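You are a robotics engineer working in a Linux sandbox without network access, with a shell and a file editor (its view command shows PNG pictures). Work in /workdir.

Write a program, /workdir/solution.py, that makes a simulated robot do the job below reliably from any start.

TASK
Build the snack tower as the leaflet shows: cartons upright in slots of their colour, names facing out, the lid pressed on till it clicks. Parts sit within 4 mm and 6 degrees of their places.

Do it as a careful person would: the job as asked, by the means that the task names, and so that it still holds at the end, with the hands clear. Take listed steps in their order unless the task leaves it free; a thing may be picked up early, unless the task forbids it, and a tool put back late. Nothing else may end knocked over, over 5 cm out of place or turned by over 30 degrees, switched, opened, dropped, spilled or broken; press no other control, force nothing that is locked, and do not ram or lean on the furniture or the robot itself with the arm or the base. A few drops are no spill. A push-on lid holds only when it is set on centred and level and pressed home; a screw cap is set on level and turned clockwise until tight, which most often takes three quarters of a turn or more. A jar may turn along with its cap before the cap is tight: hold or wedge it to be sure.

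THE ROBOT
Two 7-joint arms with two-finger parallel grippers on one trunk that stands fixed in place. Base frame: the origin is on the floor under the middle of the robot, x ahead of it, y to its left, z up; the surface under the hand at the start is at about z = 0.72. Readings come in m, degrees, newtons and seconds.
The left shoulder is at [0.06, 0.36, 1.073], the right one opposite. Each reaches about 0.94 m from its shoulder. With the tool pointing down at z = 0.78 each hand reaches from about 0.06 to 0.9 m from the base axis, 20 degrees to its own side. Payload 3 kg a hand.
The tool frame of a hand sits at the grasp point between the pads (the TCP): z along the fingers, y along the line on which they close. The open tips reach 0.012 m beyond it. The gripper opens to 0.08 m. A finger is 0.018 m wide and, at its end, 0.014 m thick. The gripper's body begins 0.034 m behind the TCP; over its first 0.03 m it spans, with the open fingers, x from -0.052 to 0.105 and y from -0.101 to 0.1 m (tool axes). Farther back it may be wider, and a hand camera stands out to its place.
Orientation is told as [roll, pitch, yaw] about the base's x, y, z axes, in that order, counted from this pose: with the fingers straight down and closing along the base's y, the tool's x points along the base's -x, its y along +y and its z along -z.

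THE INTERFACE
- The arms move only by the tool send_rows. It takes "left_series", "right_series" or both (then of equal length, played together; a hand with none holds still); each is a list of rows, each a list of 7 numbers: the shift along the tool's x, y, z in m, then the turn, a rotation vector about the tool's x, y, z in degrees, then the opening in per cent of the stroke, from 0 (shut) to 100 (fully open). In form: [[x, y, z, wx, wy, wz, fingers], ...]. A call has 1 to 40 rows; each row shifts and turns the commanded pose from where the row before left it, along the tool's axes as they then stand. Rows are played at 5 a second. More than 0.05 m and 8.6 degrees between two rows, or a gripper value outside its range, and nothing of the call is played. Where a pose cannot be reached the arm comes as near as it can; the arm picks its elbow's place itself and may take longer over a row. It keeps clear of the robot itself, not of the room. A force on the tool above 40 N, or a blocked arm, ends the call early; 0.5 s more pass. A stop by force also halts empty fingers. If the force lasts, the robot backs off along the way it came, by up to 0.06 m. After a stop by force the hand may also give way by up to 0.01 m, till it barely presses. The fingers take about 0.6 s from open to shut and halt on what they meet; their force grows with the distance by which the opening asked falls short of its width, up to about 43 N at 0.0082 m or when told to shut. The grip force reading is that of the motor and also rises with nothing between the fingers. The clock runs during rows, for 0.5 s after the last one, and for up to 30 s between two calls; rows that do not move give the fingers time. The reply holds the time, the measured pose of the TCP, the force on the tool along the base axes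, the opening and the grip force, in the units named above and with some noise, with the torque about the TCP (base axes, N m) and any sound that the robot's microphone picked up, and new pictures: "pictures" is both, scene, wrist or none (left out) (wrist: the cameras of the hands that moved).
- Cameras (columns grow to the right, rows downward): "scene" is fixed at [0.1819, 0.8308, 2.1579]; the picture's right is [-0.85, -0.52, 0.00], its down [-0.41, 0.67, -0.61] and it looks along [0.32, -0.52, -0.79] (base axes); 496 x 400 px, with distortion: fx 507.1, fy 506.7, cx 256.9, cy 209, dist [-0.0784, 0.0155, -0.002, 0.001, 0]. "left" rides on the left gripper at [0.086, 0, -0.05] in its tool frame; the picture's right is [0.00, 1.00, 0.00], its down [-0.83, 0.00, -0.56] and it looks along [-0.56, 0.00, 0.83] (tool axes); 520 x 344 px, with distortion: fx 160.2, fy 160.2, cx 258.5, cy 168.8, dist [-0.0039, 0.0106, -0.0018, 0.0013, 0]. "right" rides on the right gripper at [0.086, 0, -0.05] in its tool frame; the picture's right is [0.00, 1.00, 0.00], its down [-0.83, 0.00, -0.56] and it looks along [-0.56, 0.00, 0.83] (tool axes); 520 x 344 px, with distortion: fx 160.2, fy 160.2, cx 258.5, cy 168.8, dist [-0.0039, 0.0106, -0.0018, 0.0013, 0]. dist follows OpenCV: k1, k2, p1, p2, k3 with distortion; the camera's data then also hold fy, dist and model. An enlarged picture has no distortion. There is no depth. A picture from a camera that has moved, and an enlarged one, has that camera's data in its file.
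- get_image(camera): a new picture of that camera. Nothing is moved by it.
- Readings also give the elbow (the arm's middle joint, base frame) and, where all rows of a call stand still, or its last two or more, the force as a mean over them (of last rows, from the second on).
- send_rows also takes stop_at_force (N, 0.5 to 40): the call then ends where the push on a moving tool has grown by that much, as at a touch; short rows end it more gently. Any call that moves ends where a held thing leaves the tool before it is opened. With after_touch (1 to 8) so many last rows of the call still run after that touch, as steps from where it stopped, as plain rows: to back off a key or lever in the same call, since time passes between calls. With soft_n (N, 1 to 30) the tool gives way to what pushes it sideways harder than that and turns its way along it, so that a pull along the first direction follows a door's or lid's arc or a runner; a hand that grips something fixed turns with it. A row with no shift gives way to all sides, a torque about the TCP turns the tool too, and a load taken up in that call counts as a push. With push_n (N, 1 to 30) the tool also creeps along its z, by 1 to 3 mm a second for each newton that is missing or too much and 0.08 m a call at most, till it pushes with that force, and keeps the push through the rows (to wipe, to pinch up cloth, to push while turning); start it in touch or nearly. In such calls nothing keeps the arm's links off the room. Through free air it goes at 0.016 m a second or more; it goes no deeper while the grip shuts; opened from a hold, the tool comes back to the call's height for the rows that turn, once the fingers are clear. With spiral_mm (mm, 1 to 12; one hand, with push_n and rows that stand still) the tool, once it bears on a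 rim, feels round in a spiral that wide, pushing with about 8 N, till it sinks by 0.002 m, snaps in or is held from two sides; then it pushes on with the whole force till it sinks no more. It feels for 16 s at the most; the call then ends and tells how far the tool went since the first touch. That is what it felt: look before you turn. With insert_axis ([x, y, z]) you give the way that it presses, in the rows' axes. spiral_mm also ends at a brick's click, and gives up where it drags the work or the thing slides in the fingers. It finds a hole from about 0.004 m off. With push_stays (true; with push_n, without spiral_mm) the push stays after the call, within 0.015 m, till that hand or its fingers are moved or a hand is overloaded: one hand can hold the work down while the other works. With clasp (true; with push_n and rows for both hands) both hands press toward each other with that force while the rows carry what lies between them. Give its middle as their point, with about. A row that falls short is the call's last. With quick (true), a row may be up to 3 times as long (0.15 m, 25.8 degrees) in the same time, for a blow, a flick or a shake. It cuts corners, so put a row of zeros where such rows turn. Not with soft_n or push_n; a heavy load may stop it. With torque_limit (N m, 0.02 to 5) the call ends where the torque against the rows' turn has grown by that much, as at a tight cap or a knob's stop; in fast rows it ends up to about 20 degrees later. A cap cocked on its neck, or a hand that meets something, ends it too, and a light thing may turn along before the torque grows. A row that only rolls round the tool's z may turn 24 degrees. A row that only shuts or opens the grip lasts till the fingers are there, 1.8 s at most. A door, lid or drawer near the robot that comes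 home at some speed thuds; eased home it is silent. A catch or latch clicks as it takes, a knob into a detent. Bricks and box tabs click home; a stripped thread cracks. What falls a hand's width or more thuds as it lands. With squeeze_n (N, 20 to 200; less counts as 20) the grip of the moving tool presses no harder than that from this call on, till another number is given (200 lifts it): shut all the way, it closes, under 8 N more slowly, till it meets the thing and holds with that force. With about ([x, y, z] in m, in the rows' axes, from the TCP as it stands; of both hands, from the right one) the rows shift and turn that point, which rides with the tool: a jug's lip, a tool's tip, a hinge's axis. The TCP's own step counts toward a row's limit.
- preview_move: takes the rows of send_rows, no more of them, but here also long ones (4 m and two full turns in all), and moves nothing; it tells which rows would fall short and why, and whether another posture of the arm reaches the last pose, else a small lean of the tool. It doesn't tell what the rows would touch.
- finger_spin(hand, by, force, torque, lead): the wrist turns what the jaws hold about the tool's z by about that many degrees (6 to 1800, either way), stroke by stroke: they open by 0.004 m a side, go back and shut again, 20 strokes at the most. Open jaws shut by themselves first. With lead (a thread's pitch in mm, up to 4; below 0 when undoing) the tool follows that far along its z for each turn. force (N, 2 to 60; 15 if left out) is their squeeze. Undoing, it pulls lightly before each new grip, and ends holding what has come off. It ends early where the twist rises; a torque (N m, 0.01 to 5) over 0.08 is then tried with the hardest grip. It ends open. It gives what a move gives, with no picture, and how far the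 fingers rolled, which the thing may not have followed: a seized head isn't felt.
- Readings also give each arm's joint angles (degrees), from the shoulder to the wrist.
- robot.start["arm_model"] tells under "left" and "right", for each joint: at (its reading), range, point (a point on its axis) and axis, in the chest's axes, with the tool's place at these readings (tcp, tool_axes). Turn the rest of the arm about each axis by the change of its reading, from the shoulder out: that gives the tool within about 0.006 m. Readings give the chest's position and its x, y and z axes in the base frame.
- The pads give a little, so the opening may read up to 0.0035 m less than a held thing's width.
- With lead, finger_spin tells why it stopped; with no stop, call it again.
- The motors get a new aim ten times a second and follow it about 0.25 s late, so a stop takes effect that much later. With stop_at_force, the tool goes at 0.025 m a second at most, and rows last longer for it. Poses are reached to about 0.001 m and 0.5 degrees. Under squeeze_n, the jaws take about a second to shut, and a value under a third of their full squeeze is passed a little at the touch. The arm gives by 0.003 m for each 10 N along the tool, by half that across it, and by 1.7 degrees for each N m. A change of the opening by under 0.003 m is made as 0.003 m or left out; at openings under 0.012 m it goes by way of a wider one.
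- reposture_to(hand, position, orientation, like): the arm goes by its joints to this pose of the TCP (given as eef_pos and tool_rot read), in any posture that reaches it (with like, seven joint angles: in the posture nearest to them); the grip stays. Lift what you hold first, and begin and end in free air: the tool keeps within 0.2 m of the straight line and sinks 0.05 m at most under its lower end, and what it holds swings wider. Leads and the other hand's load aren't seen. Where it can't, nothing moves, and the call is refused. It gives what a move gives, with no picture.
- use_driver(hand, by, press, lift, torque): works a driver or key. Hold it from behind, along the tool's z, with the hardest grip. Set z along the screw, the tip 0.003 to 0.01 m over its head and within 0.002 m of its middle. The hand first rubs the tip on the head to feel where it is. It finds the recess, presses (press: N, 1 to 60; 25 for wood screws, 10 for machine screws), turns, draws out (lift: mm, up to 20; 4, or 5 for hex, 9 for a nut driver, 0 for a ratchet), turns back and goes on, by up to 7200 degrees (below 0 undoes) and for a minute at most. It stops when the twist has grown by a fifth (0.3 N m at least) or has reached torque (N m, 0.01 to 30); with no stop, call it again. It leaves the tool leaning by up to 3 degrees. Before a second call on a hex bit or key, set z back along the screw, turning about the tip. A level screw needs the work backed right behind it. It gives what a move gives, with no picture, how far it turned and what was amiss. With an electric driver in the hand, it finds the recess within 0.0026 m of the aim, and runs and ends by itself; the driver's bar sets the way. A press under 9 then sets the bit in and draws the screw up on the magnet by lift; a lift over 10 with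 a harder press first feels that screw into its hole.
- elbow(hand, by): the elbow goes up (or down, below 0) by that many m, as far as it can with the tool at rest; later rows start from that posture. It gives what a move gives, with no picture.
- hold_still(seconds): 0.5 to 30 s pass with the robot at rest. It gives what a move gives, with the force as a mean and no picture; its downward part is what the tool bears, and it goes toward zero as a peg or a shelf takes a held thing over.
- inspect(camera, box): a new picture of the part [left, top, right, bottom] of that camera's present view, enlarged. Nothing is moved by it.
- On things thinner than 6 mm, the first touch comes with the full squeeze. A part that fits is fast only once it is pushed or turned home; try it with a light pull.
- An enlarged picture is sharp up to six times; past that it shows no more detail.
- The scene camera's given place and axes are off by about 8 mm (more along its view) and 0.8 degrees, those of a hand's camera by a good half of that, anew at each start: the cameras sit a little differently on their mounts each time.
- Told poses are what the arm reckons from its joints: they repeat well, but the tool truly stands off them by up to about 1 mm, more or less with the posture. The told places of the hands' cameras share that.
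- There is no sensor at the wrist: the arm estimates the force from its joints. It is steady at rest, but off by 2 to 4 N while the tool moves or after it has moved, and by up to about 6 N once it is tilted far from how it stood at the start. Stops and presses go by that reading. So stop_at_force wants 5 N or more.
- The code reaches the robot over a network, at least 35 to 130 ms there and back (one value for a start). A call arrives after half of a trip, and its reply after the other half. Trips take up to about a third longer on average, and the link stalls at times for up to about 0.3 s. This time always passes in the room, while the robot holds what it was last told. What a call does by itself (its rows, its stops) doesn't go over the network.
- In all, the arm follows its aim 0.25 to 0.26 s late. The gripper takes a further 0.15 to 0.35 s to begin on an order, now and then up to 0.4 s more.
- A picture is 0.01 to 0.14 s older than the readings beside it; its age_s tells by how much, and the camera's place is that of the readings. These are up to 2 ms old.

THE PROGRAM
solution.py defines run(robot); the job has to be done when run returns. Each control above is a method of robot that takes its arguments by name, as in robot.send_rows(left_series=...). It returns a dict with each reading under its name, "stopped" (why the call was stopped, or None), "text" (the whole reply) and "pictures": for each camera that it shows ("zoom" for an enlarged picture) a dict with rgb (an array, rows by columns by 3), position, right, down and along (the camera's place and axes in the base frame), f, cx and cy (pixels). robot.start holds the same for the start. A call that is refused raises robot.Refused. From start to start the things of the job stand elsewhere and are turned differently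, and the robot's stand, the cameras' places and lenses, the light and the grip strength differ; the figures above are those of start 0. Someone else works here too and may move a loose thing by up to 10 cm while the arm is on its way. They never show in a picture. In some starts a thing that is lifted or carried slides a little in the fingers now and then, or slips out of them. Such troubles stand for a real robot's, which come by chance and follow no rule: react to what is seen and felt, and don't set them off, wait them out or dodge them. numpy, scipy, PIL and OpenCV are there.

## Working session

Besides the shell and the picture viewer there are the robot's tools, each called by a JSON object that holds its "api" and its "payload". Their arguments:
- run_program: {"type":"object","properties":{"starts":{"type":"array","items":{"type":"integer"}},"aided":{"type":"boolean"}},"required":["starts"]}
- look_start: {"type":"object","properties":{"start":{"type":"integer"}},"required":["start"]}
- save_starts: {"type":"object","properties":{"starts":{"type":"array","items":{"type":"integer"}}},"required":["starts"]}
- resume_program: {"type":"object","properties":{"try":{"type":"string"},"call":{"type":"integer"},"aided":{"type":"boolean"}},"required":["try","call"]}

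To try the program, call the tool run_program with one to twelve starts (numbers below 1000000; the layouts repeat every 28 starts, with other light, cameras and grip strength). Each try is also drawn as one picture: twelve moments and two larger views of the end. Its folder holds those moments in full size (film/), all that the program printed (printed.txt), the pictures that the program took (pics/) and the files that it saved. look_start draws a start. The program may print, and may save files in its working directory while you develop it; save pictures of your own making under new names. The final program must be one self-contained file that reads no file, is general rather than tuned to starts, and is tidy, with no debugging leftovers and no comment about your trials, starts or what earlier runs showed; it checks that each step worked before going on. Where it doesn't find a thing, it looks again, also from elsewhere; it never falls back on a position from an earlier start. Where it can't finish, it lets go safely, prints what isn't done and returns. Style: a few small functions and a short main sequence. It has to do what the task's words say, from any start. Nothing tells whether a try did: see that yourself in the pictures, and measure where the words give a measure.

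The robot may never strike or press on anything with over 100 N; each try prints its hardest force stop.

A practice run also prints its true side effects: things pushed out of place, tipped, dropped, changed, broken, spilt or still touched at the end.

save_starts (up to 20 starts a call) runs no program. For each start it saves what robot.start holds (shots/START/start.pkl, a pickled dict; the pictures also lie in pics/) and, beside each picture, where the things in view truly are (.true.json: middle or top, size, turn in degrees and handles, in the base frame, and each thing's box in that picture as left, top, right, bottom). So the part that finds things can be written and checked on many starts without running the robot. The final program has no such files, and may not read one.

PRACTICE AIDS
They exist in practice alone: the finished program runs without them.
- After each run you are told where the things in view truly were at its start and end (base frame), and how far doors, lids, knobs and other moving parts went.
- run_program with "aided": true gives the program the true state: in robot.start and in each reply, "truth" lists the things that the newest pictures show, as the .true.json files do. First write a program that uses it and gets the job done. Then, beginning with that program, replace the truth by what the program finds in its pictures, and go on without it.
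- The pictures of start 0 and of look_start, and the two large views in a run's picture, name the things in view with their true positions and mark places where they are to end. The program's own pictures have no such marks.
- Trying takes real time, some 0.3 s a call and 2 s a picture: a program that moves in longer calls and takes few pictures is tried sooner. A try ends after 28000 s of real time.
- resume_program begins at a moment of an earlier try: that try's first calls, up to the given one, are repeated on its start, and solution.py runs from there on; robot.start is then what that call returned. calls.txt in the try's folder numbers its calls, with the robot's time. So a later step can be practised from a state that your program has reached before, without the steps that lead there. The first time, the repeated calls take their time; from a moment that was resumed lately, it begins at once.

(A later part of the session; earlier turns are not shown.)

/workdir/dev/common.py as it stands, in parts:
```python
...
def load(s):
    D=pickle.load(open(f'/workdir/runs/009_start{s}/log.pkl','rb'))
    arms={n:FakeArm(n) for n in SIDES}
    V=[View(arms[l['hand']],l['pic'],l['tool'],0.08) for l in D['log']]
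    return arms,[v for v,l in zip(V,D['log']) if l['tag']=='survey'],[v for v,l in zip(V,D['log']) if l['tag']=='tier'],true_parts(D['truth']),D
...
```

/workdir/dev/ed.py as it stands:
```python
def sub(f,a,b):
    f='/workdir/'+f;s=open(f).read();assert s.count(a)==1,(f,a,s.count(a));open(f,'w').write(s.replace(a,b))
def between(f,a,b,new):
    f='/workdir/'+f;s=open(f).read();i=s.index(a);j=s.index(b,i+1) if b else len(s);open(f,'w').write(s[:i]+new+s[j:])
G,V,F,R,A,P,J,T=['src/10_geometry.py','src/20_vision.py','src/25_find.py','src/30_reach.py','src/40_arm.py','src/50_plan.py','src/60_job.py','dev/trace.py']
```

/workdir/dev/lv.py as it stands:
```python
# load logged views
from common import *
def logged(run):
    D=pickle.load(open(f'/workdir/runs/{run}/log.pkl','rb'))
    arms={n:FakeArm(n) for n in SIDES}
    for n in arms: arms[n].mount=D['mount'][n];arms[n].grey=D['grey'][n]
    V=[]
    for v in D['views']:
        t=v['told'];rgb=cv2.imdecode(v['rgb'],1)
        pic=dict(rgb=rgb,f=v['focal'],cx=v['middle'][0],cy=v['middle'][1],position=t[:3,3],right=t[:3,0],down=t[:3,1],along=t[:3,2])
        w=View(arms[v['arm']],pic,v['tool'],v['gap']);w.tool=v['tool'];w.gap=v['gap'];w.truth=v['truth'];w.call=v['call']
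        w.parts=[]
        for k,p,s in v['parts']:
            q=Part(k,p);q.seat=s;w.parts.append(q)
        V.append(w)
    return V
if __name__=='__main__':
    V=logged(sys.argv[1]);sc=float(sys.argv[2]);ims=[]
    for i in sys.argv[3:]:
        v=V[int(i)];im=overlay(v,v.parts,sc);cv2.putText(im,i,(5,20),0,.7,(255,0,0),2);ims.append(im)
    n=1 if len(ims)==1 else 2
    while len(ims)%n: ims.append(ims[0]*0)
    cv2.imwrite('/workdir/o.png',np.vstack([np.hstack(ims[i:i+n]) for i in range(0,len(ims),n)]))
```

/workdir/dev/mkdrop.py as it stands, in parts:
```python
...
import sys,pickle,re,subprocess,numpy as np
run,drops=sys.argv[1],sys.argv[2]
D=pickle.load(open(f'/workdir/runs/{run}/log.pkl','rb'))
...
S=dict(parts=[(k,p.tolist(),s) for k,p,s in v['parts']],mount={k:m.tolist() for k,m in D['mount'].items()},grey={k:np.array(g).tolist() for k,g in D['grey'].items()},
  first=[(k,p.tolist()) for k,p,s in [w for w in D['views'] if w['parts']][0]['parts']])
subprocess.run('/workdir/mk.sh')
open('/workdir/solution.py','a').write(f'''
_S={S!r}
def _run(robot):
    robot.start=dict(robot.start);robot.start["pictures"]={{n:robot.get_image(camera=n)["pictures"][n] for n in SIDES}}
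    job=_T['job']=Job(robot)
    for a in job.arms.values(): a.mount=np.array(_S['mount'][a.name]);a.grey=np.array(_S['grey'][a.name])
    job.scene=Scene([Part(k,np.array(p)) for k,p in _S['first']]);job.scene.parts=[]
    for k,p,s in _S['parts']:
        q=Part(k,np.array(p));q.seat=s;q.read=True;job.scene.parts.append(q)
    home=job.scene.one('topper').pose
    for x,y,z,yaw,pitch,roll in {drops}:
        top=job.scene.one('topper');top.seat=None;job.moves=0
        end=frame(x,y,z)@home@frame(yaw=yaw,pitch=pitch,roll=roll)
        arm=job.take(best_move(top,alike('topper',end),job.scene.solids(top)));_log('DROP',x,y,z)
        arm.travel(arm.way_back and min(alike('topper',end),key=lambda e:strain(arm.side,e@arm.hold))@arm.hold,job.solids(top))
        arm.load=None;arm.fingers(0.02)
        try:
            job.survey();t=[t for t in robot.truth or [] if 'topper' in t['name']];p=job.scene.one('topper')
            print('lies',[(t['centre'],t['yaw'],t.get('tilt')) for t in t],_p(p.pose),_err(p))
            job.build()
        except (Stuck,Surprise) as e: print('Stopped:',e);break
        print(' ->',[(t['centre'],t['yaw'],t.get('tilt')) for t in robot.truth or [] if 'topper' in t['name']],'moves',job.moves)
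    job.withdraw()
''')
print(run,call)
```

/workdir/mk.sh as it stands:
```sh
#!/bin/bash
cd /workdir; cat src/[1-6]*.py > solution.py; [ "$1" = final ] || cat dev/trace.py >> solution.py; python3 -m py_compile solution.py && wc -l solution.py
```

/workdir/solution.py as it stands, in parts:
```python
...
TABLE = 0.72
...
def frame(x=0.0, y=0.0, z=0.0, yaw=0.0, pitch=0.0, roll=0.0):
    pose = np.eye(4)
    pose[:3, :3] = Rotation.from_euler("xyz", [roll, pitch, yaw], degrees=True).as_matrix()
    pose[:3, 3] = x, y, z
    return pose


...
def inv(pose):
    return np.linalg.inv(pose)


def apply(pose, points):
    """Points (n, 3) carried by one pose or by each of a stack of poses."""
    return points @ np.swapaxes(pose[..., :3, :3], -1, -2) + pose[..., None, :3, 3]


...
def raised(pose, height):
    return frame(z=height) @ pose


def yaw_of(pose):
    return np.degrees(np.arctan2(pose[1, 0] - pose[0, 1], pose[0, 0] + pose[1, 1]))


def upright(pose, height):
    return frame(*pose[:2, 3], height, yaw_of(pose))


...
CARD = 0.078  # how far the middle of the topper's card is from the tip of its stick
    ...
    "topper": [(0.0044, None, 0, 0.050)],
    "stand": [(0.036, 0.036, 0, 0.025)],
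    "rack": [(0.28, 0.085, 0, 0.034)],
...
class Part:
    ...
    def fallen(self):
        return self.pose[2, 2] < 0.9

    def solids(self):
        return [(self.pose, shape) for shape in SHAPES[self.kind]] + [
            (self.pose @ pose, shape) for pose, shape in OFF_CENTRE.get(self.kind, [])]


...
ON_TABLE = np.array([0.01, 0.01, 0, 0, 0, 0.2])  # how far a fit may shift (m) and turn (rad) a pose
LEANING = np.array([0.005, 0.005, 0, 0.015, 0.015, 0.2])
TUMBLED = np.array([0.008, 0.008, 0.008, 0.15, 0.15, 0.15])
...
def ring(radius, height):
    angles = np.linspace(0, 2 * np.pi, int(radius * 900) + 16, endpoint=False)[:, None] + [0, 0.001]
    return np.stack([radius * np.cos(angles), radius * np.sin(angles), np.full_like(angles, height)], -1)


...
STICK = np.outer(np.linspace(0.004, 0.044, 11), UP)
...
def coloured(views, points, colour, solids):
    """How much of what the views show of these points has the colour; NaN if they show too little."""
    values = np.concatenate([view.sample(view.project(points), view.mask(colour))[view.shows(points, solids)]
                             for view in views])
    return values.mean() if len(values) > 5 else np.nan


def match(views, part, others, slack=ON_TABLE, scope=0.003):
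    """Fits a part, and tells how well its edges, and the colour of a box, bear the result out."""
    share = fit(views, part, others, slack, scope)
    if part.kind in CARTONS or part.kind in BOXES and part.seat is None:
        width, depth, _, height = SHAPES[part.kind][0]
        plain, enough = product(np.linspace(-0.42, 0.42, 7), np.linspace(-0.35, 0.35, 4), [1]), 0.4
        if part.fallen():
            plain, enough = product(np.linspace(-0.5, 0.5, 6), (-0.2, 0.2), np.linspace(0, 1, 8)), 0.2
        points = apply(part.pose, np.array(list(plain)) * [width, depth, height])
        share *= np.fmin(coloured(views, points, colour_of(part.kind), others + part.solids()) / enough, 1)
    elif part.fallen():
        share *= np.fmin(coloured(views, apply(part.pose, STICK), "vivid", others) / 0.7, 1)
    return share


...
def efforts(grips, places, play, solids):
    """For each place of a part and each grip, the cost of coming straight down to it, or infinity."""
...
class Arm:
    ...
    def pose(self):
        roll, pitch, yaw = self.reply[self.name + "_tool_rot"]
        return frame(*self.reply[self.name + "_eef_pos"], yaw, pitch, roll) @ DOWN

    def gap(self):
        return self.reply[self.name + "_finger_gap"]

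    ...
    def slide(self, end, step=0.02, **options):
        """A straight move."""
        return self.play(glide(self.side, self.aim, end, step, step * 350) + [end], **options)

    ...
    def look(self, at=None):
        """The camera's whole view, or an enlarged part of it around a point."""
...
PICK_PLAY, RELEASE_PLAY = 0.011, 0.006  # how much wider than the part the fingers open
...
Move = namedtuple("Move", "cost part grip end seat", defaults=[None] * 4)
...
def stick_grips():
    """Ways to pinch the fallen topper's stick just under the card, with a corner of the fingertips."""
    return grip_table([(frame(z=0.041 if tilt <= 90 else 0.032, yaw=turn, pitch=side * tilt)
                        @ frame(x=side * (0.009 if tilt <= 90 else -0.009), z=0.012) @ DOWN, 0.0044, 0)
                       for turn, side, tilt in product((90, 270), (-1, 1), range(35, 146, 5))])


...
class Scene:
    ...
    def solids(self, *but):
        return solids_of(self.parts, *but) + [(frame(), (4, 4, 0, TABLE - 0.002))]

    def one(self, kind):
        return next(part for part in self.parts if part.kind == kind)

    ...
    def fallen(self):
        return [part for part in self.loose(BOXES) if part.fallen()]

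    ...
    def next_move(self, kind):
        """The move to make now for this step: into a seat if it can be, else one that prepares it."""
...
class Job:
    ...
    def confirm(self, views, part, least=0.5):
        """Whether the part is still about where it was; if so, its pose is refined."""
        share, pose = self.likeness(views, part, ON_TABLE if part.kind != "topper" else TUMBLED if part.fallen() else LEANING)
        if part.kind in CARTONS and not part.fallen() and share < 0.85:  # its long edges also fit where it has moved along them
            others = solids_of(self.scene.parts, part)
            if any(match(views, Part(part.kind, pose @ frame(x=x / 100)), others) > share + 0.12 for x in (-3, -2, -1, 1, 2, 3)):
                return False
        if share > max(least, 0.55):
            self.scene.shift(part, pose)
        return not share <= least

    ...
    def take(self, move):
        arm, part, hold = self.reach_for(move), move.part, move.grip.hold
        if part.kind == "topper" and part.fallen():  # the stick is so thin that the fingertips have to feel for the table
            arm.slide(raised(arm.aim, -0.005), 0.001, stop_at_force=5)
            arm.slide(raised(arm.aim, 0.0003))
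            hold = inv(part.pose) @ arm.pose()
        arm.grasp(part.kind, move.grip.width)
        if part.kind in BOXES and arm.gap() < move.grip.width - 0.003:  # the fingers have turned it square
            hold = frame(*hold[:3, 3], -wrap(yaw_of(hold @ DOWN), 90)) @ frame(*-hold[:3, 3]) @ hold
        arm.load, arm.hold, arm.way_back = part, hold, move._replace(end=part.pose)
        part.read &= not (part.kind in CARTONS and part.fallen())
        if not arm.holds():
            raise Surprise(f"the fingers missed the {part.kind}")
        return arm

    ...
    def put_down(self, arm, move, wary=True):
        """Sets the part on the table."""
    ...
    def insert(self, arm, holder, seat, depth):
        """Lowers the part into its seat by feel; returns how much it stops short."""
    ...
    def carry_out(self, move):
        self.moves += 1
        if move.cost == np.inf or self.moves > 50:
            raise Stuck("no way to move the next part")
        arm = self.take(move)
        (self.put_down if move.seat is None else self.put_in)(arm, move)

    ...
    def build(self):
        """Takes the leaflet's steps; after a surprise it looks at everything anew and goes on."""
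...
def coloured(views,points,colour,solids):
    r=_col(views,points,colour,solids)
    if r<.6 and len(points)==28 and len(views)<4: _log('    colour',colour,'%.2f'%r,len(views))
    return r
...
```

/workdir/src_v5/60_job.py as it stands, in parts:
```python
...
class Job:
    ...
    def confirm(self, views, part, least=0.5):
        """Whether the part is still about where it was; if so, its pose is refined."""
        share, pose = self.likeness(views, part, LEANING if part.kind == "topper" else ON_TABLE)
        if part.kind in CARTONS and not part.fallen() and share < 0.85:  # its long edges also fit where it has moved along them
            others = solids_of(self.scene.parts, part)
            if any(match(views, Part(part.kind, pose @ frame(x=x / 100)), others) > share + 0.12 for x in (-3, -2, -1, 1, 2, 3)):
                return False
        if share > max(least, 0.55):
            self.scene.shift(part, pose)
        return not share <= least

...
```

```bash
cd /workdir && awk '/DROP 0.03/{p=1} p' runs/040_start44/log.txt | grep -v "fit find\|fit confirm [ygp]" | cut -c1-250 | sed 's/stopped in row \([0-9]*\) ([a-z ]*): the force on the tool changed.*heard/ROW\1 heard/' | tail -62
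```

```text
 701.4     elbow left [0.3221, 0.2979, 1.2579] [5.3, 42.1, 26.7, 64.8, -17.6, 76.8, -120.0]
 702.4   view 24 call 91 left (0.7501 0.0797 1.0402 y-149.9 t0.2) gap 0.0798 elb 42 aimerr [-0.0 0.2 -0.2 | 0.1 0.1 -0.1]
 705.0   view 25 call 93 left (0.8004 0.3001 1.0410 y179.8 t0.1) gap 0.0798 elb 45 aimerr [0.3 -0.1 -0.7 | 0.1 0.0 0.1]
 705.0     fit update column nan [0.0 0.0 0.0 | 0.0 0.0 0.0] 
 705.0     fit confirm topper 0.45 [1.9 -0.3 -0.0 | 0.3 -0.2 2.3] ERR [ 42.8 175.1 238. ] yaw -21 tilt 92/0
 705.0 stand_up call 93
 705.0 take topper cost 5.1 side -1 tilt 65 w4 (0.6124 -0.1661 0.7220 y112.9 t90.0) -> None (0.4883 -0.0925 0.7222 y60.0 t90.0) call 93
 733.6   view 26 call 96 right (0.6286 -0.1108 0.8404 y23.2 t25.2) gap 0.0157 elb 41 aimerr [0.5 -0.3 1.3 | 0.1 0.1 -0.2]
 735.7   view 27 call 98 right (0.6629 -0.1936 0.7812 y23.2 t25.2) gap 0.0157 elb 34 aimerr [0.0 0.0 -0.0 | 0.0 0.0 -0.0]
 737.4     fit confirm topper 0.93 [-1.8 4.6 0.1 | 2.6 2.4 -1.3] ERR [0.4 0.4 2.1] yaw -180 tilt 92/93
 745.2 put_down call 104
 748.9   view 28 call 106 right (0.5220 -0.1112 0.7671 y-29.9 t25.2) gap 0.0034 elb 55 aimerr [-0.3 0.5 -0.3 | 0.2 0.1 -0.1]
 748.9     fit measure_load topper 1.00 [0.0 -3.9 1.6 | -4.5 0.4 0.0] ERR [ 2.  -0.4  1.7] yaw -179 tilt 89/86
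 748.9     hold change [0.0 -3.9 1.6 | -4.5 0.4 0.0] ERR [ 2.  -0.4  1.7] yaw -179 tilt 89/86
 752.2     !call 108 right stopped: ROW8 heard: None F [-0.1, -1.4, 0.9] [0.5223, -0.1111, 0.
 757.0   view 29 call 112 right (0.5302 -0.1159 0.7980 y-30.7 t29.1) gap 0.0154 elb 51 aimerr [0.4 -0.1 -0.0 | -0.0 -0.0 -0.0]
 757.0     fit confirm topper 0.96 [1.1 -6.4 0.2 | -3.3 0.2 0.5] ERR [ 1.3 -0.7 -3.1] yaw -179 tilt 92/87
 757.0 take topper cost 4.1 side -1 tilt 35 w4 (0.4891 -0.0917 0.7158 y60.6 t86.7) -> 0 (0.7054 0.0298 0.9055 y90.1 t0.0) call 112
 760.2     elbow right [0.3409, -0.32, 1.2351] [4.2, 46.0, 13.2, 100.8, 26.8, 74.7, 29.6]
 761.2   view 30 call 116 right (0.5280 -0.1141 0.7778 y-29.3 t51.8) gap 0.0154 elb 39 aimerr [0.0 0.0 -0.2 | 0.2 0.0 -0.1]
 762.9   view 31 call 118 right (0.5055 -0.1528 0.7764 y-29.3 t51.8) gap 0.0154 elb 37 aimerr [-0.4 0.2 0.5 | 0.2 0.0 -0.1]
 764.6     fit confirm topper 0.93 [0.6 7.0 -0.6 | 0.6 -0.1 1.5] ERR [0.7 0.1 3.2] yaw -178 tilt 92/87
 772.2 put_in call 124
 777.6   view 32 call 126 right (0.6948 0.0300 1.0104 y0.1 t35.2) gap 0.0031 elb 3 aimerr [0.3 0.3 0.3 | -0.2 0.1 0.1]
 777.6     fit measure_load topper 1.00 [0.7 -0.1 1.8 | -0.7 -0.5 0.0] ERR [-3.3  0.3  1.7] yaw -174 tilt 5/1
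 777.6     hold change [0.7 -0.1 1.8 | -0.7 -0.5 0.0] ERR [-3.3  0.3  1.7] yaw -174 tilt 5/1
 777.6     fit confirm lid 0.70 [0.3 0.7 0.0 | 0.0 0.0 0.6] ERR [ 1.1  0.5 -0. ] yaw 93 tilt 0/0
 780.5   view 33 call 129 right (0.6957 0.0294 0.9888 y0.8 t34.7) gap 0.0034 elb 4 aimerr [0.4 0.3 0.1 | 0.2 -0.1 -0.0]
 780.5     fit measure_load topper 0.56 [0.1 0.0 0.4 | 0.0 -0.1 0.0] ERR [-7.3 -0.   6.4] yaw -170 tilt 26/0
 780.5     hold change [0.1 0.0 0.4 | 0.0 -0.1 0.0] ERR [-7.3 -0.   6.4] yaw -170 tilt 26/0
 780.5     fit confirm lid 0.74 [-0.4 -0.1 0.0 | 0.0 0.0 0.5] ERR [ 1.   0.9 -0. ] yaw 93 tilt 0/0
 785.1     !call 131 right stopped: None heard: None F [-1.4, -0.1, 7.9] [0.6961, 0.03, 0.9506] gap 0.0036
 792.3   view 34 call 136 right (0.6839 0.0744 1.0384 y1.4 t34.7) gap 0.0106 elb 1 aimerr [0.3 0.4 -0.3 | -0.0 0.1 -0.1]
 794.8   view 35 call 138 right (0.6865 -0.0161 1.0390 y1.4 t34.7) gap 0.0106 elb 3 aimerr [-0.1 -0.0 0.3 | -0.0 0.1 -0.1]
 797.1     fit put_in topper 0.40 [-0.1 0.5 -0.1 | -0.3 0.3 -2.9] ERR [-27.2   5.8  52.9] yaw -23 tilt 94/0
 797.1 take topper cost 0.2 side -1 tilt 0 w2 (0.7060 0.0299 0.9055 y-88.8 t0.0) -> None (0.5811 -0.2450 0.7960 y-89.1 t1.3) call 139
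 801.1   view 36 call 141 right (0.6618 0.0288 1.0402 y91.2 t0.4) gap 0.0137 elb 41 aimerr [0.1 -0.6 0.2 | -0.2 -0.2 0.0]
 803.2   view 37 call 143 right (0.7062 0.0295 1.0408 y91.2 t0.1) gap 0.0137 elb 32 aimerr [0.3 -0.1 -0.2 | 0.1 0.0 0.0]
 804.3     fit confirm topper 0.43 [-2.3 -0.5 0.0 | -0.5 0.1 2.4] ERR [-28.    8.2  53. ] yaw -17 tilt 94/1
 806.4   view 38 call 146 right (0.6610 0.0285 1.0404 y91.2 t0.1) gap 0.0137 elb 40 aimerr [0.4 0.0 0.1 | 0.1 -0.1 0.0]
 808.5   view 39 call 148 right (0.7055 0.0300 1.0402 y91.2 t0.1) gap 0.0137 elb 32 aimerr [-0.0 0.4 0.2 | 0.1 0.0 0.0]
 809.5     fit confirm topper 0.44 [-2.9 -0.2 0.0 | -0.3 0.1 2.9] ERR [-28.    8.7  53. ] yaw -17 tilt 94/0
 809.5 RAISED Surprise the topper is not where it was
 809.5 Traceback (most recent call last):
  File "solution.py", line 1558, in run
    try: _run(_R[0])
         ~~~~^^^^^^^
  File "solution.py", line 1576, in _run
    arm=job.take(best_move(top,alike('topper',end),job.scene.solids(top)));_log('DROP',x,y,z)
  File "solution.py", line 1544, in g
    try: return f(self,*a,**k)
                ~^^^^^^^^^^^^^
  File "solution.py", line 1273, in take
    arm, part, hold = self.reach_for(move), move.part, move.grip.hold
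                      ~~~~~~~~~~~~~~^^^^^^
  File "solution.py", line 1252, in reach_for
    self.doubt(part)
    ~~~~~~~~~~^^^^^^
  File "solution.py", line 1196, in doubt
    raise Surprise(f"the {part.kind} is not where it was")
<run_path>.Surprise: the topper is not where it was
```

```bash
cd /workdir/dev && OMP_NUM_THREADS=1 python3 lv.py 040_start44 1.8 27 28 31 32 33 34
```

```text
(no output)
```

View /workdir/o.png

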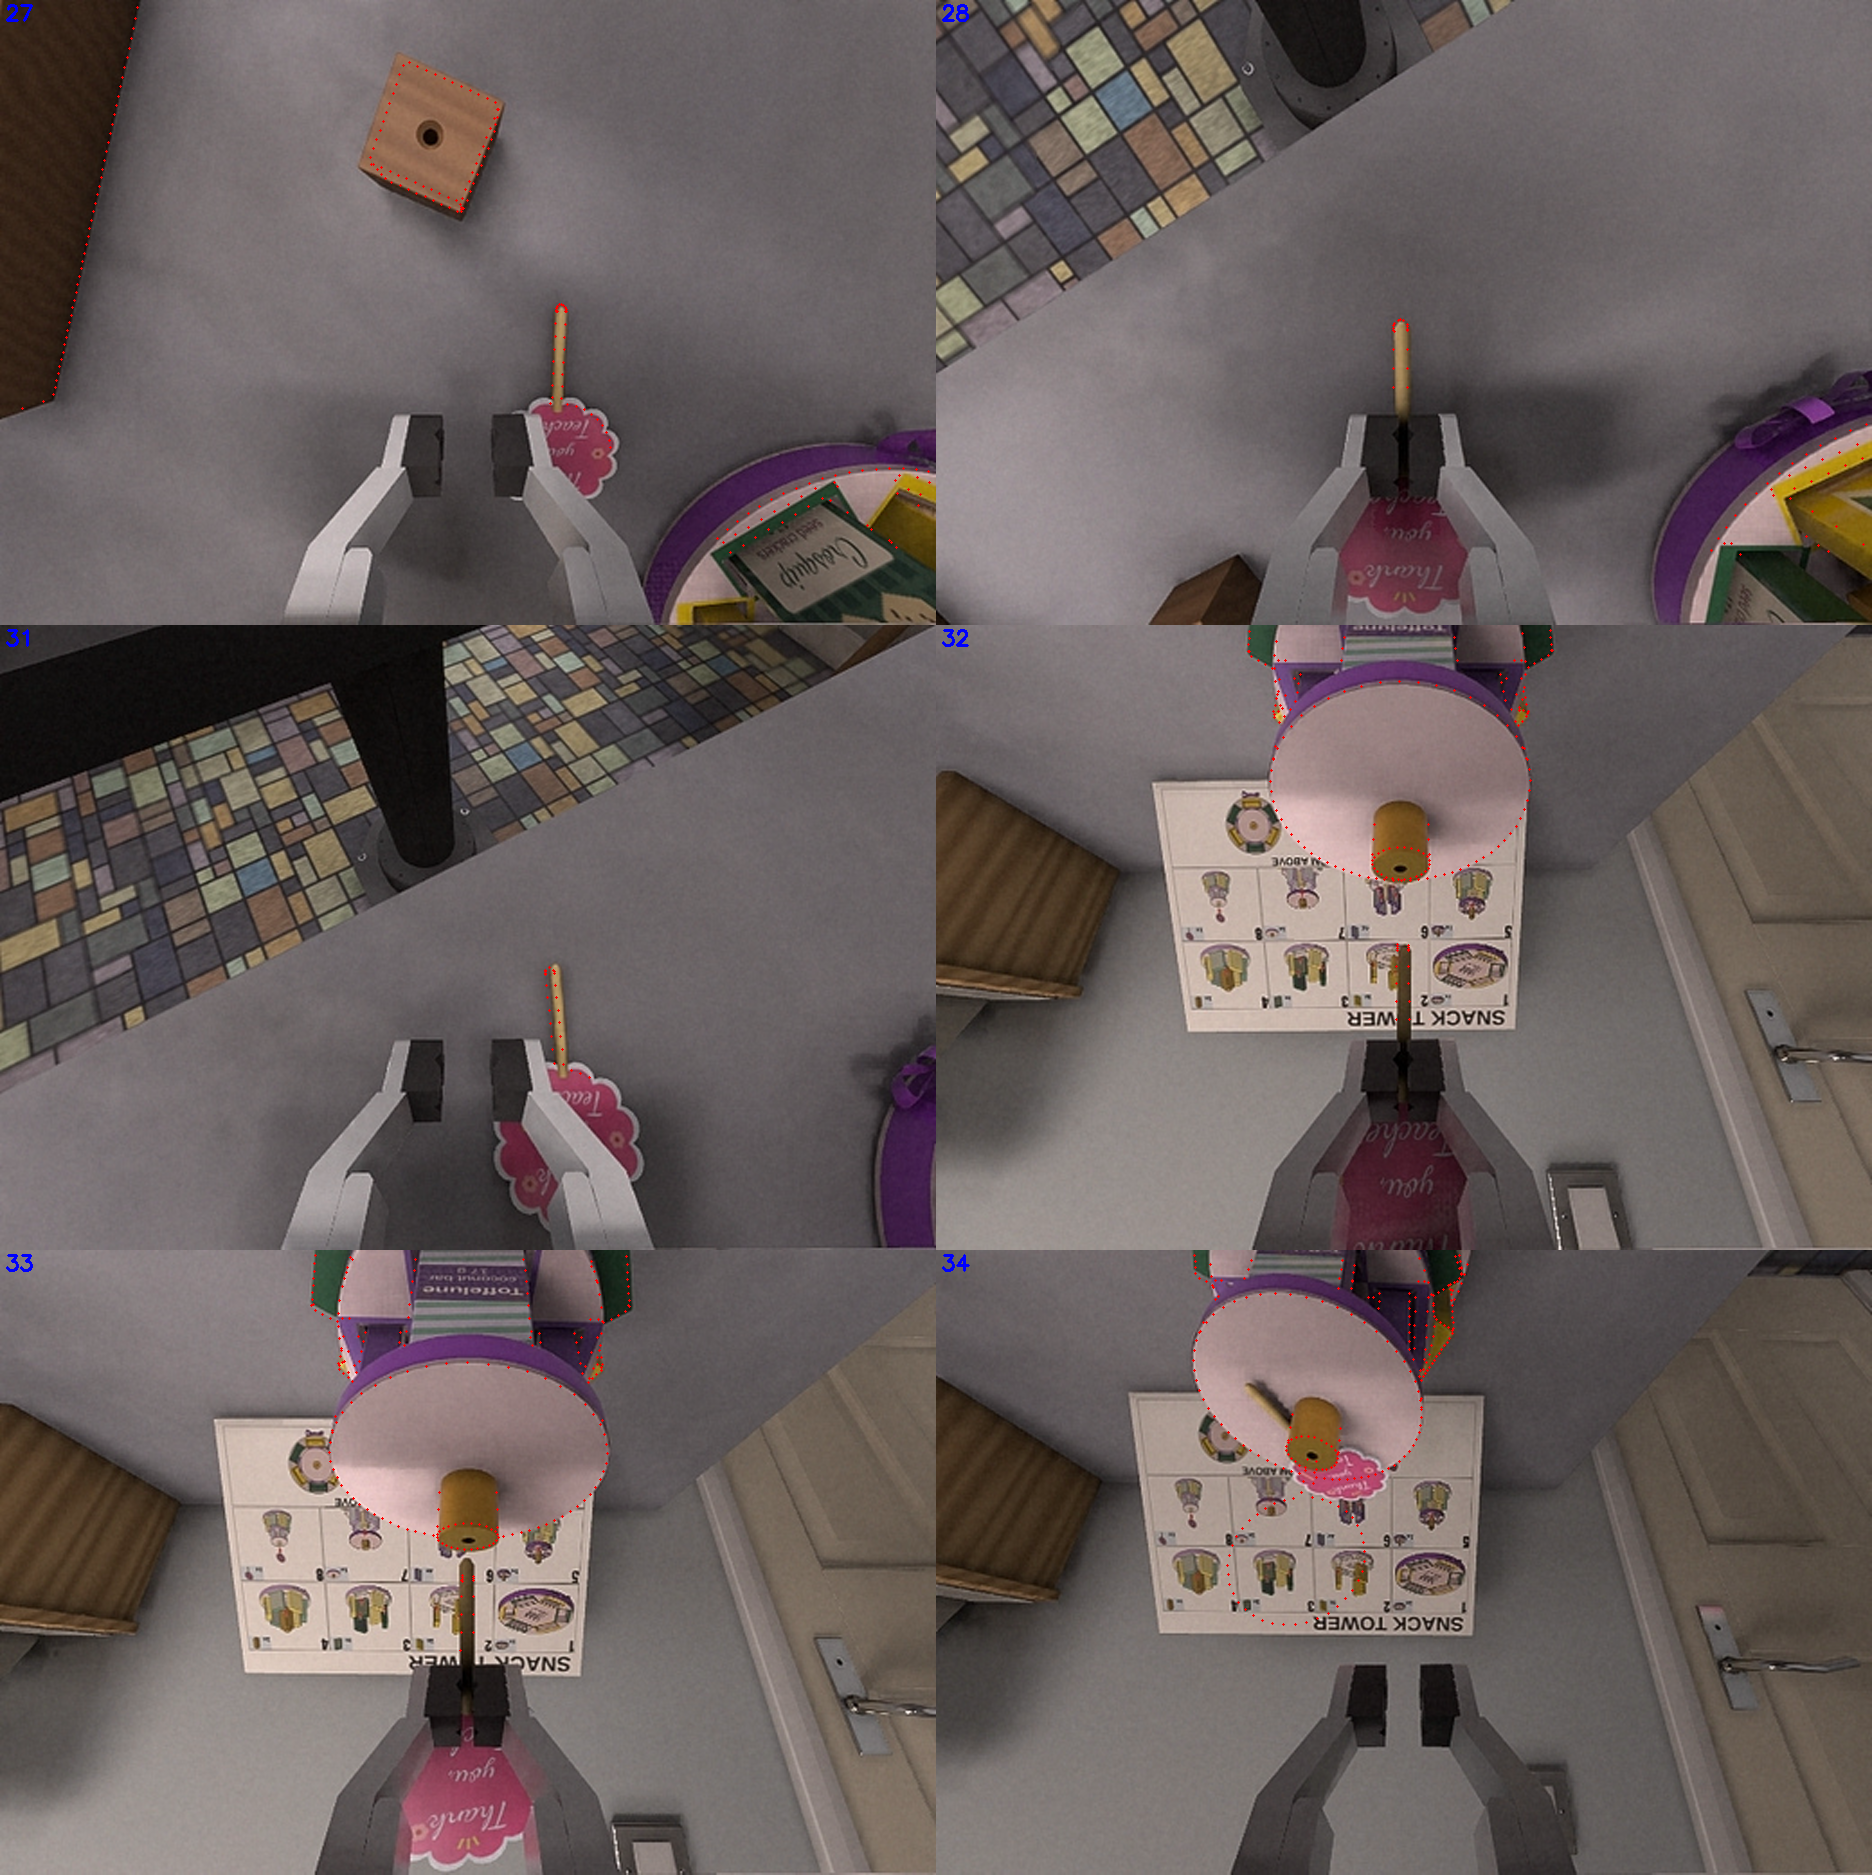

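```bash
cd /workdir && cat > /tmp/e.py <<'EOF'
import sys; sys.path.insert(0,'dev')
from ed import *
sub(J,'''ON_TABLE if part.kind != "topper" else TUMBLED if part.fallen() else LEANING)''','''LEANING if part.kind == "topper" else ON_TABLE)''')
sub(J,"arm.slide(raised(arm.aim, -0.005), 0.001, stop_at_force=5)","arm.slide(raised(arm.aim, -0.01), 0.001, stop_at_force=5)")
sub(F,'''    elif part.fallen():
        share *= np.fmin(coloured(views, apply(part.pose, STICK), "vivid", others) / 0.7, 1)
''','''    elif part.kind == "topper":
        share *= np.fmin(coloured(views, apply(part.pose @ frame(z=CARD, roll=90), ring(0.02, 0)[:, 0]), "pink", others) / 0.4, 1)
        if part.fallen():
            share *= np.fmin(coloured(views, apply(part.pose, STICK), "vivid", others) / 0.7, 1)
''')
sub(G,'"stand": [(0.036, 0.036, 0, 0.025)]','"stand": [(0.04, 0.04, 0, 0.03)]')
EOF
python3 /tmp/e.py && python3 dev/mkdrop.py 037_start44 "[(0.03,0.08,0.2,0,0,0)]" && python3 - <<'EOF'
s=open('/workdir/solution.py').read()
s=s.replace('''            job.build()
        except (Stuck,Surprise) as e: print('Stopped:',e);break''','''            job.carry_out(job.scene.next_move('topper'));top=job.scene.one('topper');W=stick_grips()
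            for tilt in (35,45,55,65,80):
                E=efforts(W,[top.pose],PICK_PLAY,job.solids(top))[0]+100*abs(np.degrees(np.arccos(-W.hold[:,2,2]))-tilt)+50*(W.side>0)+10*(W.hold[:,2,0]>0)
                m=Move(0,top,W[E.argmin()],top.pose);arm=job.take(m);P=arm.pose();o=['tilt %d z %.1f gap %.1f'%(tilt,1000*(P[2,3]-TABLE),1000*arm.gap())]
                def rec():
                    arm.look();t=[t for t in robot.truth if 'topper' in t['name']]
                    if t: o.append('%.0f/%s%s'%(np.degrees(np.arccos(top.pose[2,2])),t[0].get('tilt'),(1000*(inv(top.pose)@np.r_[t[0]['centre'],1])[:3]-[0,0,54.5]).round()))
                rec();arm.slide(raised(P,.1));rec();robot.hold_still(seconds=5);rec()
                up=upright(top.pose,0);up=frame(*top.pose[:2,3],.85,yaw_of(m.end@frame(roll=-90*np.sign(m.end[2,1]))))
                arm.slide(up@arm.hold);rec();robot.hold_still(seconds=6);rec()
                arm.slide(raised(P,.1));job.put_down(arm,m);print(*o)
        except (Stuck,Surprise) as e: print('Stopped:',e);break''')
open('/workdir/solution.py','w').write(s)
EOF
```

```text
1564 solution.py
037_start44 271
```

{"api": "resume_program", "payload": {"try": "037_start44", "call": 271, "aided": true}}

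```text
start 44: the program ran to its end; ended at 696 s after 82 calls; force stops 0; side effects: none; picture: runs/041_start44/film.png
truly, at the start (base frame, m): large round tier middle [0.696, 0.03, 0.731], turned -90.0 degrees; yellow wafer carton middle [0.546, 0.006, 0.764], turned 138.0 degrees; green cracker carton middle [0.761, 0.229, 0.764], turned -161.0 degrees; yellow wafer carton middle [0.546, 0.104, 0.764], turned -113.0 degrees; green cracker carton middle [0.511, 0.255, 0.764], turned -91.0 degrees; yellow wafer carton middle [0.678, 0.298, 0.764], turned 40.0 degrees; green cracker carton middle [0.47, 0.173, 0.764], turned 123.0 degrees; gold square column middle [0.564, 0.182, 0.771], turned 173.0 degrees; small round tier middle [0.734, -0.257, 0.762], turned 89.0 degrees; purple sweet carton middle [0.532, -0.225, 0.755], turned -148.0 degrees; purple sweet carton middle [0.693, 0.199, 0.755], turned 10.0 degrees; purple sweet carton middle [0.537, -0.304, 0.755], turned 64.0 degrees; purple sweet carton middle [0.47, -0.016, 0.755], turned 35.0 degrees; pink thank-you topper middle [0.576, -0.245, 0.78], turned -90.0 degrees; round lid with gold knob middle [0.584, -0.122, 0.738], turned -91.0 degrees; banknote on a skewer middle [0.552, -0.4, 0.849], turned -90.0 degrees
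truly, at the end (base frame, m): large round tier middle [0.696, 0.03, 0.731], turned -90.0 degrees; yellow wafer carton middle [0.738, -0.026, 0.77], turned 31.0 degrees; green cracker carton middle [0.769, 0.03, 0.77], turned 91.0 degrees; yellow wafer carton middle [0.64, 0.03, 0.77], turned -88.0 degrees; green cracker carton middle [0.672, 0.088, 0.77], turned -149.0 degrees; yellow wafer carton middle [0.737, 0.087, 0.77], turned 150.0 degrees; green cracker carton middle [0.672, -0.027, 0.77], turned -30.0 degrees; small round tier middle [0.705, 0.03, 0.858], turned 0.0 degrees; purple sweet carton middle [0.705, 0.068, 0.857], turned 180.0 degrees; purple sweet carton middle [0.667, 0.03, 0.857], turned -90.0 degrees; purple sweet carton middle [0.744, 0.03, 0.857], turned 90.0 degrees; purple sweet carton middle [0.706, -0.009, 0.857], turned 0.0 degrees; pink thank-you topper middle [0.832, -0.013, 0.733], turned -154.0 degrees; round lid with gold knob middle [0.705, 0.03, 0.912], turned 178.0 degrees; banknote on a skewer middle [0.492, -0.445, 0.849], turned -90.0 degrees; banknote on a skewer middle [0.552, -0.4, 0.849], turned -90.0 degrees
truly, parts that move: light switch rocker turns from -7 (shut) to 7 (open) degrees: 7 at the start, 7 to 7 on the way, 7 at the end
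lies [([0.665, -0.178, 0.722], -104.0, 92)] (0.6122 -0.1670 0.7220 y77.3 t90.0) ERR [ 0.4 -1.   0. ] yaw -179 tilt 92/90
Stopped: the topper slipped out
real 114s cpu 15s views 24
```

```bash
cd /workdir && awk '/take topper/{n++} n>=2' runs/041_start44/log.txt | grep -v "fit find\|fit confirm [ygp]" | sed 's/stopped in row \([0-9]*\) ([a-z ]*): the force on the tool changed.*heard/ROW\1 heard/' | cut -c1-220| tail -50; cd dev;  OMP_NUM_THREADS=1 python3 lv.py 041_start44 1.5 12 13 14 15 
```

```text
 595.9 take topper cost 3.0 side -1 tilt 45 w4 (0.6122 -0.1670 0.7220 y77.3 t90.0) -> 0 (0.7054 0.0299 0.9055 y90.1 t0.0) call 32
 621.6   view 10 call 35 right (0.6642 -0.1328 0.8413 y-12.5 t45.0) gap 0.0157 elb 48 aimerr [-0.3 -0.2 0.3 | 0.2 -0.0 -0.0]
 624.9     elbow right [0.377, -0.3529, 1.1521] [-3.3, 62.0, 17.7, 67.4, 1.3, 94.0, 23.7]
 625.9   view 11 call 39 right (0.6443 -0.2205 0.7810 y-12.9 t45.0) gap 0.0157 elb 39 aimerr [-0.4 -0.1 0.5 | -0.0 0.0 0.1]
 627.6     fit confirm topper 0.90 [2.9 0.0 -0.3 | -0.4 -1.0 0.0] ERR [0.5 1.  0.4] yaw -180 tilt 92/90
 633.1     !call 43 right stopped: ROW6 heard: None F [0.2, -1.4, 1.4] [0.6546, -0.1745, 0.735] gap 0.0157
 635.0 put_in call 45
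 640.6   view 12 call 47 right (0.6924 0.0308 1.0088 y0.3 t44.9) gap 0.0031 elb 2 aimerr [0.1 0.7 -0.3 | 0.1 0.1 -0.1]
 640.6     fit measure_load topper 1.00 [1.3 1.6 1.2 | 1.1 -0.3 0.2] ERR [-0.5  0.9  1.9] yaw -180 tilt 2/1
 640.6     hold change [1.3 1.6 1.2 | 1.1 -0.3 0.2] ERR [-0.5  0.9  1.9] yaw -180 tilt 2/1
 640.6     fit confirm lid 0.80 [-0.0 0.2 0.0 | 0.0 0.0 0.5] ERR [ 0.6 -0.  -0. ] yaw 93 tilt 0/0
 643.5   view 13 call 50 right (0.6936 0.0284 0.9871 y0.8 t46.1) gap 0.0031 elb 7 aimerr [0.1 -0.2 -0.1 | -0.0 -0.0 0.0]
 643.5     fit measure_load topper 1.00 [0.2 0.0 -0.3 | 0.0 -0.1 0.1] ERR [-0.6  1.7  1.2] yaw 180 tilt 2/0
 643.5     hold change [0.2 0.0 -0.3 | 0.0 -0.1 0.1] ERR [-0.6  1.7  1.2] yaw 180 tilt 2/0
 643.5     fit confirm lid 0.77 [-0.0 -0.1 0.0 | 0.0 0.0 0.4] ERR [ 0.5 -0.  -0. ] yaw 93 tilt 0/0
 648.1     !call 52 right stopped: ROW12 heard: None F [-0.1, -0.1, 3.1] [0.6935, 0.029, 0.9488] gap 0.0031
 654.5   view 14 call 57 right (0.6782 0.0741 1.0369 y0.7 t46.3) gap 0.0101 elb 1 aimerr [0.4 0.1 -0.2 | 0.0 -0.0 0.0]
 656.6   view 15 call 59 right (0.6796 -0.0158 1.0375 y0.7 t46.4) gap 0.0101 elb 6 aimerr [0.1 0.2 -0.0 | -0.0 -0.1 0.0]
 658.5     fit put_in topper 0.62 [0.3 -0.5 0.3 | 0.4 0.3 -3.3] ERR [-1.4  1.3  0.3] yaw -3 tilt 2/1
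 658.5 take topper cost 0.0 side -1 tilt 35 w4 (0.7055 0.0300 0.9055 y-89.0 t0.0) -> None (0.7055 0.0300 0.9055 y-89.0 t0.0) call 60
 660.8   view 16 call 62 right (0.6910 0.0744 1.0260 y1.2 t35.1) gap 0.0151 elb 11 aimerr [-0.2 -0.3 0.3 | -0.0 -0.1 -0.1]
 663.1   view 17 call 64 right (0.6922 -0.0156 1.0267 y1.2 t35.1) gap 0.0151 elb 7 aimerr [-0.3 -0.3 -0.3 | -0.1 -0.1 -0.1]
 665.4     fit confirm topper 0.67 [0.8 0.0 0.0 | 0.3 -0.1 -4.0] ERR [-0.7  1.2 -0. ] yaw -4 tilt 2/0
 670.4   view 18 call 69 right (0.6913 0.0302 0.9509 y-3.0 t35.2) gap 0.0025 elb 0 aimerr [-0.0 0.2 0.2 | -0.0 0.1 0.0]
 672.3   view 19 call 71 right (0.6910 0.0296 1.0506 y-3.0 t35.2) gap 0.0025 elb 6 aimerr [0.3 -0.5 0.1 | -0.0 -0.0 0.0]
 678.0   view 20 call 73 right (0.6910 0.0296 1.0506 y-3.0 t35.2) gap 0.0025 elb 6 aimerr [0.3 -0.5 0.1 | -0.0 -0.0 0.0]
 679.1     !call 74 right stopped: stopped in row 3 (right hand): the held thing left the tool; the commanded pose is now the measured one heard: None F [-1.1, -0.1, 1.1] [0.691, 0.0288, 0.9967] gap 0.0
 679.1   view 21 call 75 right (0.6910 0.0288 0.9967 y-1.9 t35.1) gap 0.0 elb 4 aimerr [0.0 0.0 -0.0 | -0.0 0.0 -0.0]
 685.8 MOVED call 76 pink thank-you topper [0.832, -0.013, 0.733] -154.0 tilt 98
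 685.8   view 22 call 77 right (0.6910 0.0288 0.9967 y-1.9 t35.1) gap 0.0 elb 4 aimerr [0.0 0.0 -0.0 | -0.0 0.0 -0.0]
 687.3 put_down call 78
 689.1   view 23 call 80 right (0.6912 0.0303 0.9811 y0.9 t35.1) gap 0.0 elb 2 aimerr [0.1 0.4 0.0 | -0.0 -0.1 0.1]
 689.1 RAISED Surprise the topper slipped out
 689.1 withdraw call 80
 689.1 empty_hands call 80
```

View /workdir/o.png

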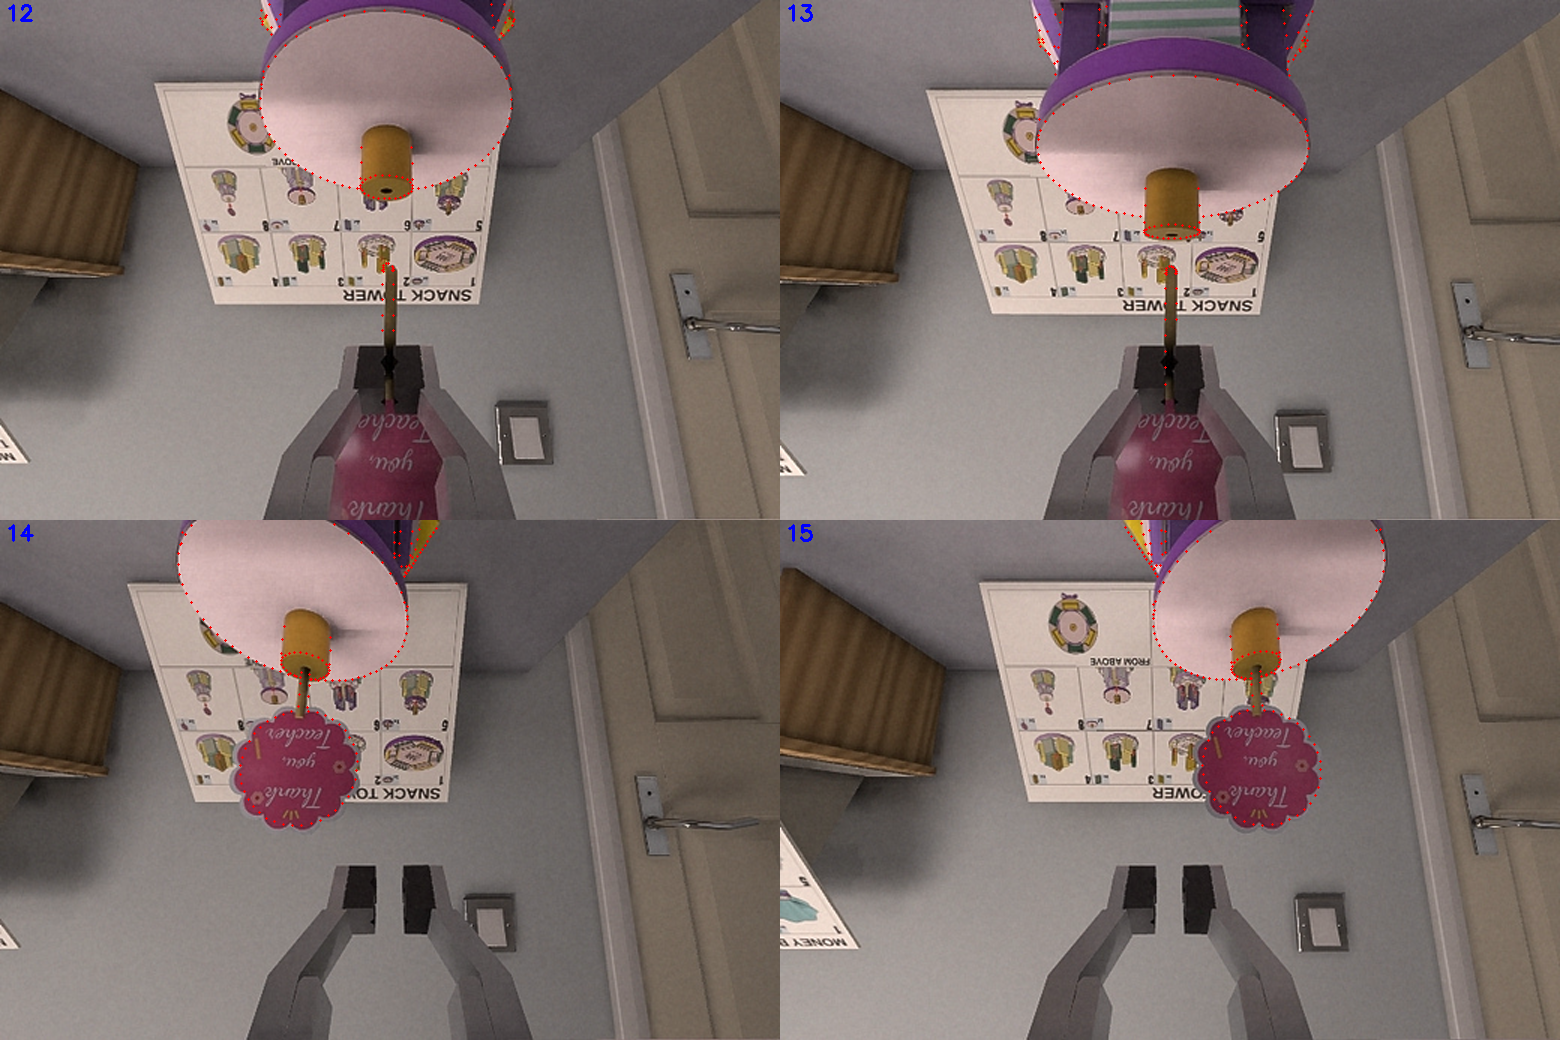

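```bash
cd /workdir && python3 - <<'EOF'
s=open('dev/mkdrop.py').read()
a=s.index("run,drops=");b=s.index("subprocess.run")
s=s[:a]+'''drops=sys.argv[1];S={}
for run in sys.argv[2:]:
    D=pickle.load(open(f'/workdir/runs/{run}/log.pkl','rb'))
    l=[l for l in open(f'/workdir/runs/{run}/log.txt') if ' take topper' in l][0].split();call=int(l[-1])
    v=[v for v in D['views'] if v['call']>call][0];print(run,call)
    S[float(l[0])]=dict(parts=[(k,p.tolist(),s) for k,p,s in v['parts']],mount={k:m.tolist() for k,m in D['mount'].items()},grey={k:np.array(g).tolist() for k,g in D['grey'].items()},
      first=[(k,p.tolist()) for k,p,s in [w for w in D['views'] if w['parts']][0]['parts']])
'''+s[b:]
s=s.replace("_S={S!r}\ndef _run(robot):\n","_SS={S!r}\ndef _run(robot):\n    _S=_SS[min(_SS,key=lambda t:abs(t-robot.start['clock']))]\n").replace("print(run,call)\n","print(run,call)\n",1)
s=s[:s.rindex("print(run,call)")]
open('dev/mkdrop.py','w').write(s)
EOF
python3 dev/mkdrop.py "[(0.004,0.004,0.07,0,0,0),(0.03,0.08,0.2,0,0,0),(-0.005,0,0.07,0,0,0),(0,-0.006,0.07,0,0,0),(0.06,0.14,0.22,0,0,0),(0,0.006,0.08,0,0,0)]" 037_start44 037_start43 037_start42 037_start48 037_start45
```

```text
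1564 solution.py
037_start44 271
037_start43 350
037_start42 376
037_start48 523
037_start45 268
```

{"api": "resume_program", "payload": {"try": "037_start44", "call": 271, "aided": true}}

```text
start 44: the program ran to its end; ended at 1532 s after 503 calls; force stops 0; side effects: none; picture: runs/042_start44/film.png
truly, at the start (base frame, m): large round tier middle [0.696, 0.03, 0.731], turned -90.0 degrees; yellow wafer carton middle [0.546, 0.006, 0.764], turned 138.0 degrees; green cracker carton middle [0.761, 0.229, 0.764], turned -161.0 degrees; yellow wafer carton middle [0.546, 0.104, 0.764], turned -113.0 degrees; green cracker carton middle [0.511, 0.255, 0.764], turned -91.0 degrees; yellow wafer carton middle [0.678, 0.298, 0.764], turned 40.0 degrees; green cracker carton middle [0.47, 0.173, 0.764], turned 123.0 degrees; gold square column middle [0.564, 0.182, 0.771], turned 173.0 degrees; small round tier middle [0.734, -0.257, 0.762], turned 89.0 degrees; purple sweet carton middle [0.532, -0.225, 0.755], turned -148.0 degrees; purple sweet carton middle [0.693, 0.199, 0.755], turned 10.0 degrees; purple sweet carton middle [0.537, -0.304, 0.755], turned 64.0 degrees; purple sweet carton middle [0.47, -0.016, 0.755], turned 35.0 degrees; pink thank-you topper middle [0.576, -0.245, 0.78], turned -90.0 degrees; round lid with gold knob middle [0.584, -0.122, 0.738], turned -91.0 degrees; banknote on a skewer middle [0.552, -0.4, 0.849], turned -90.0 degrees
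truly, at the end (base frame, m): large round tier middle [0.696, 0.03, 0.731], turned -90.0 degrees; yellow wafer carton middle [0.738, -0.026, 0.77], turned 31.0 degrees; green cracker carton middle [0.769, 0.03, 0.77], turned 91.0 degrees; yellow wafer carton middle [0.64, 0.03, 0.77], turned -88.0 degrees; green cracker carton middle [0.672, 0.088, 0.77], turned -149.0 degrees; yellow wafer carton middle [0.737, 0.087, 0.77], turned 150.0 degrees; green cracker carton middle [0.672, -0.027, 0.77], turned -30.0 degrees; small round tier middle [0.706, 0.03, 0.858], turned 0.0 degrees; purple sweet carton middle [0.705, 0.068, 0.857], turned 180.0 degrees; purple sweet carton middle [0.667, 0.03, 0.857], turned -90.0 degrees; purple sweet carton middle [0.744, 0.03, 0.857], turned 90.0 degrees; purple sweet carton middle [0.706, -0.009, 0.857], turned 0.0 degrees; pink thank-you topper middle [0.706, 0.03, 0.96], turned -90.0 degrees; round lid with gold knob middle [0.706, 0.03, 0.912], turned 178.0 degrees; banknote on a skewer middle [0.492, -0.445, 0.849], turned -90.0 degrees; banknote on a skewer middle [0.552, -0.4, 0.849], turned -90.0 degrees
truly, parts that move: light switch rocker turns from -7 (shut) to 7 (open) degrees: 7 at the start, 7 to 7 on the way, 7 at the end
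lies [([0.648, -0.253, 0.722], -104.0, 92)] (0.5957 -0.2435 0.7220 y78.0 t90.0) ERR [ 1.  -1.8  0. ] yaw -178 tilt 92/90
 -> [([0.707, 0.03, 0.96], -90.0, 2)] moves 2
lies [([0.663, -0.151, 0.722], -73.0, 92)] (0.6132 -0.1701 0.7220 y109.1 t90.0) ERR [ 1.7 -1.3  0. ] yaw -178 tilt 92/90
 -> [([0.706, 0.029, 0.96], -89.0, 2)] moves 2
lies [([0.637, -0.253, 0.737], -99.0, 108)] (0.5865 -0.2454 0.7545 y76.4 t72.7) ERR [ 0.7 -1.3  1.3] yaw 175 tilt 108/107
 -> [([0.706, 0.031, 0.96], -92.0, 2)] moves 2
lies [([0.644, -0.215, 0.722], -55.0, 92)] (0.6019 -0.2494 0.7220 y128.0 t90.0) ERR [ 0.9 -0.8  0. ] yaw -177 tilt 92/90
 -> [([0.706, 0.031, 0.96], -89.0, 2)] moves 1
lies [([0.695, -0.091, 0.73], -70.0, 82)] (0.6437 -0.1089 0.7220 y105.5 t90.0) ERR [ 1.2 -3.3 -8. ] yaw 176 tilt 82/90
Looking again: the topper is not where it was
 -> [([0.707, 0.03, 0.96], -90.0, 2)] moves 3
lies [([0.641, -0.238, 0.737], -90.0, 107)] (0.5896 -0.2387 0.7533 y84.5 t73.3) ERR [ 0.8 -1.8  0.7] yaw 175 tilt 107/107
 -> [([0.706, 0.03, 0.96], -90.0, 1)] moves 2
real 686s cpu 110s views 130
```

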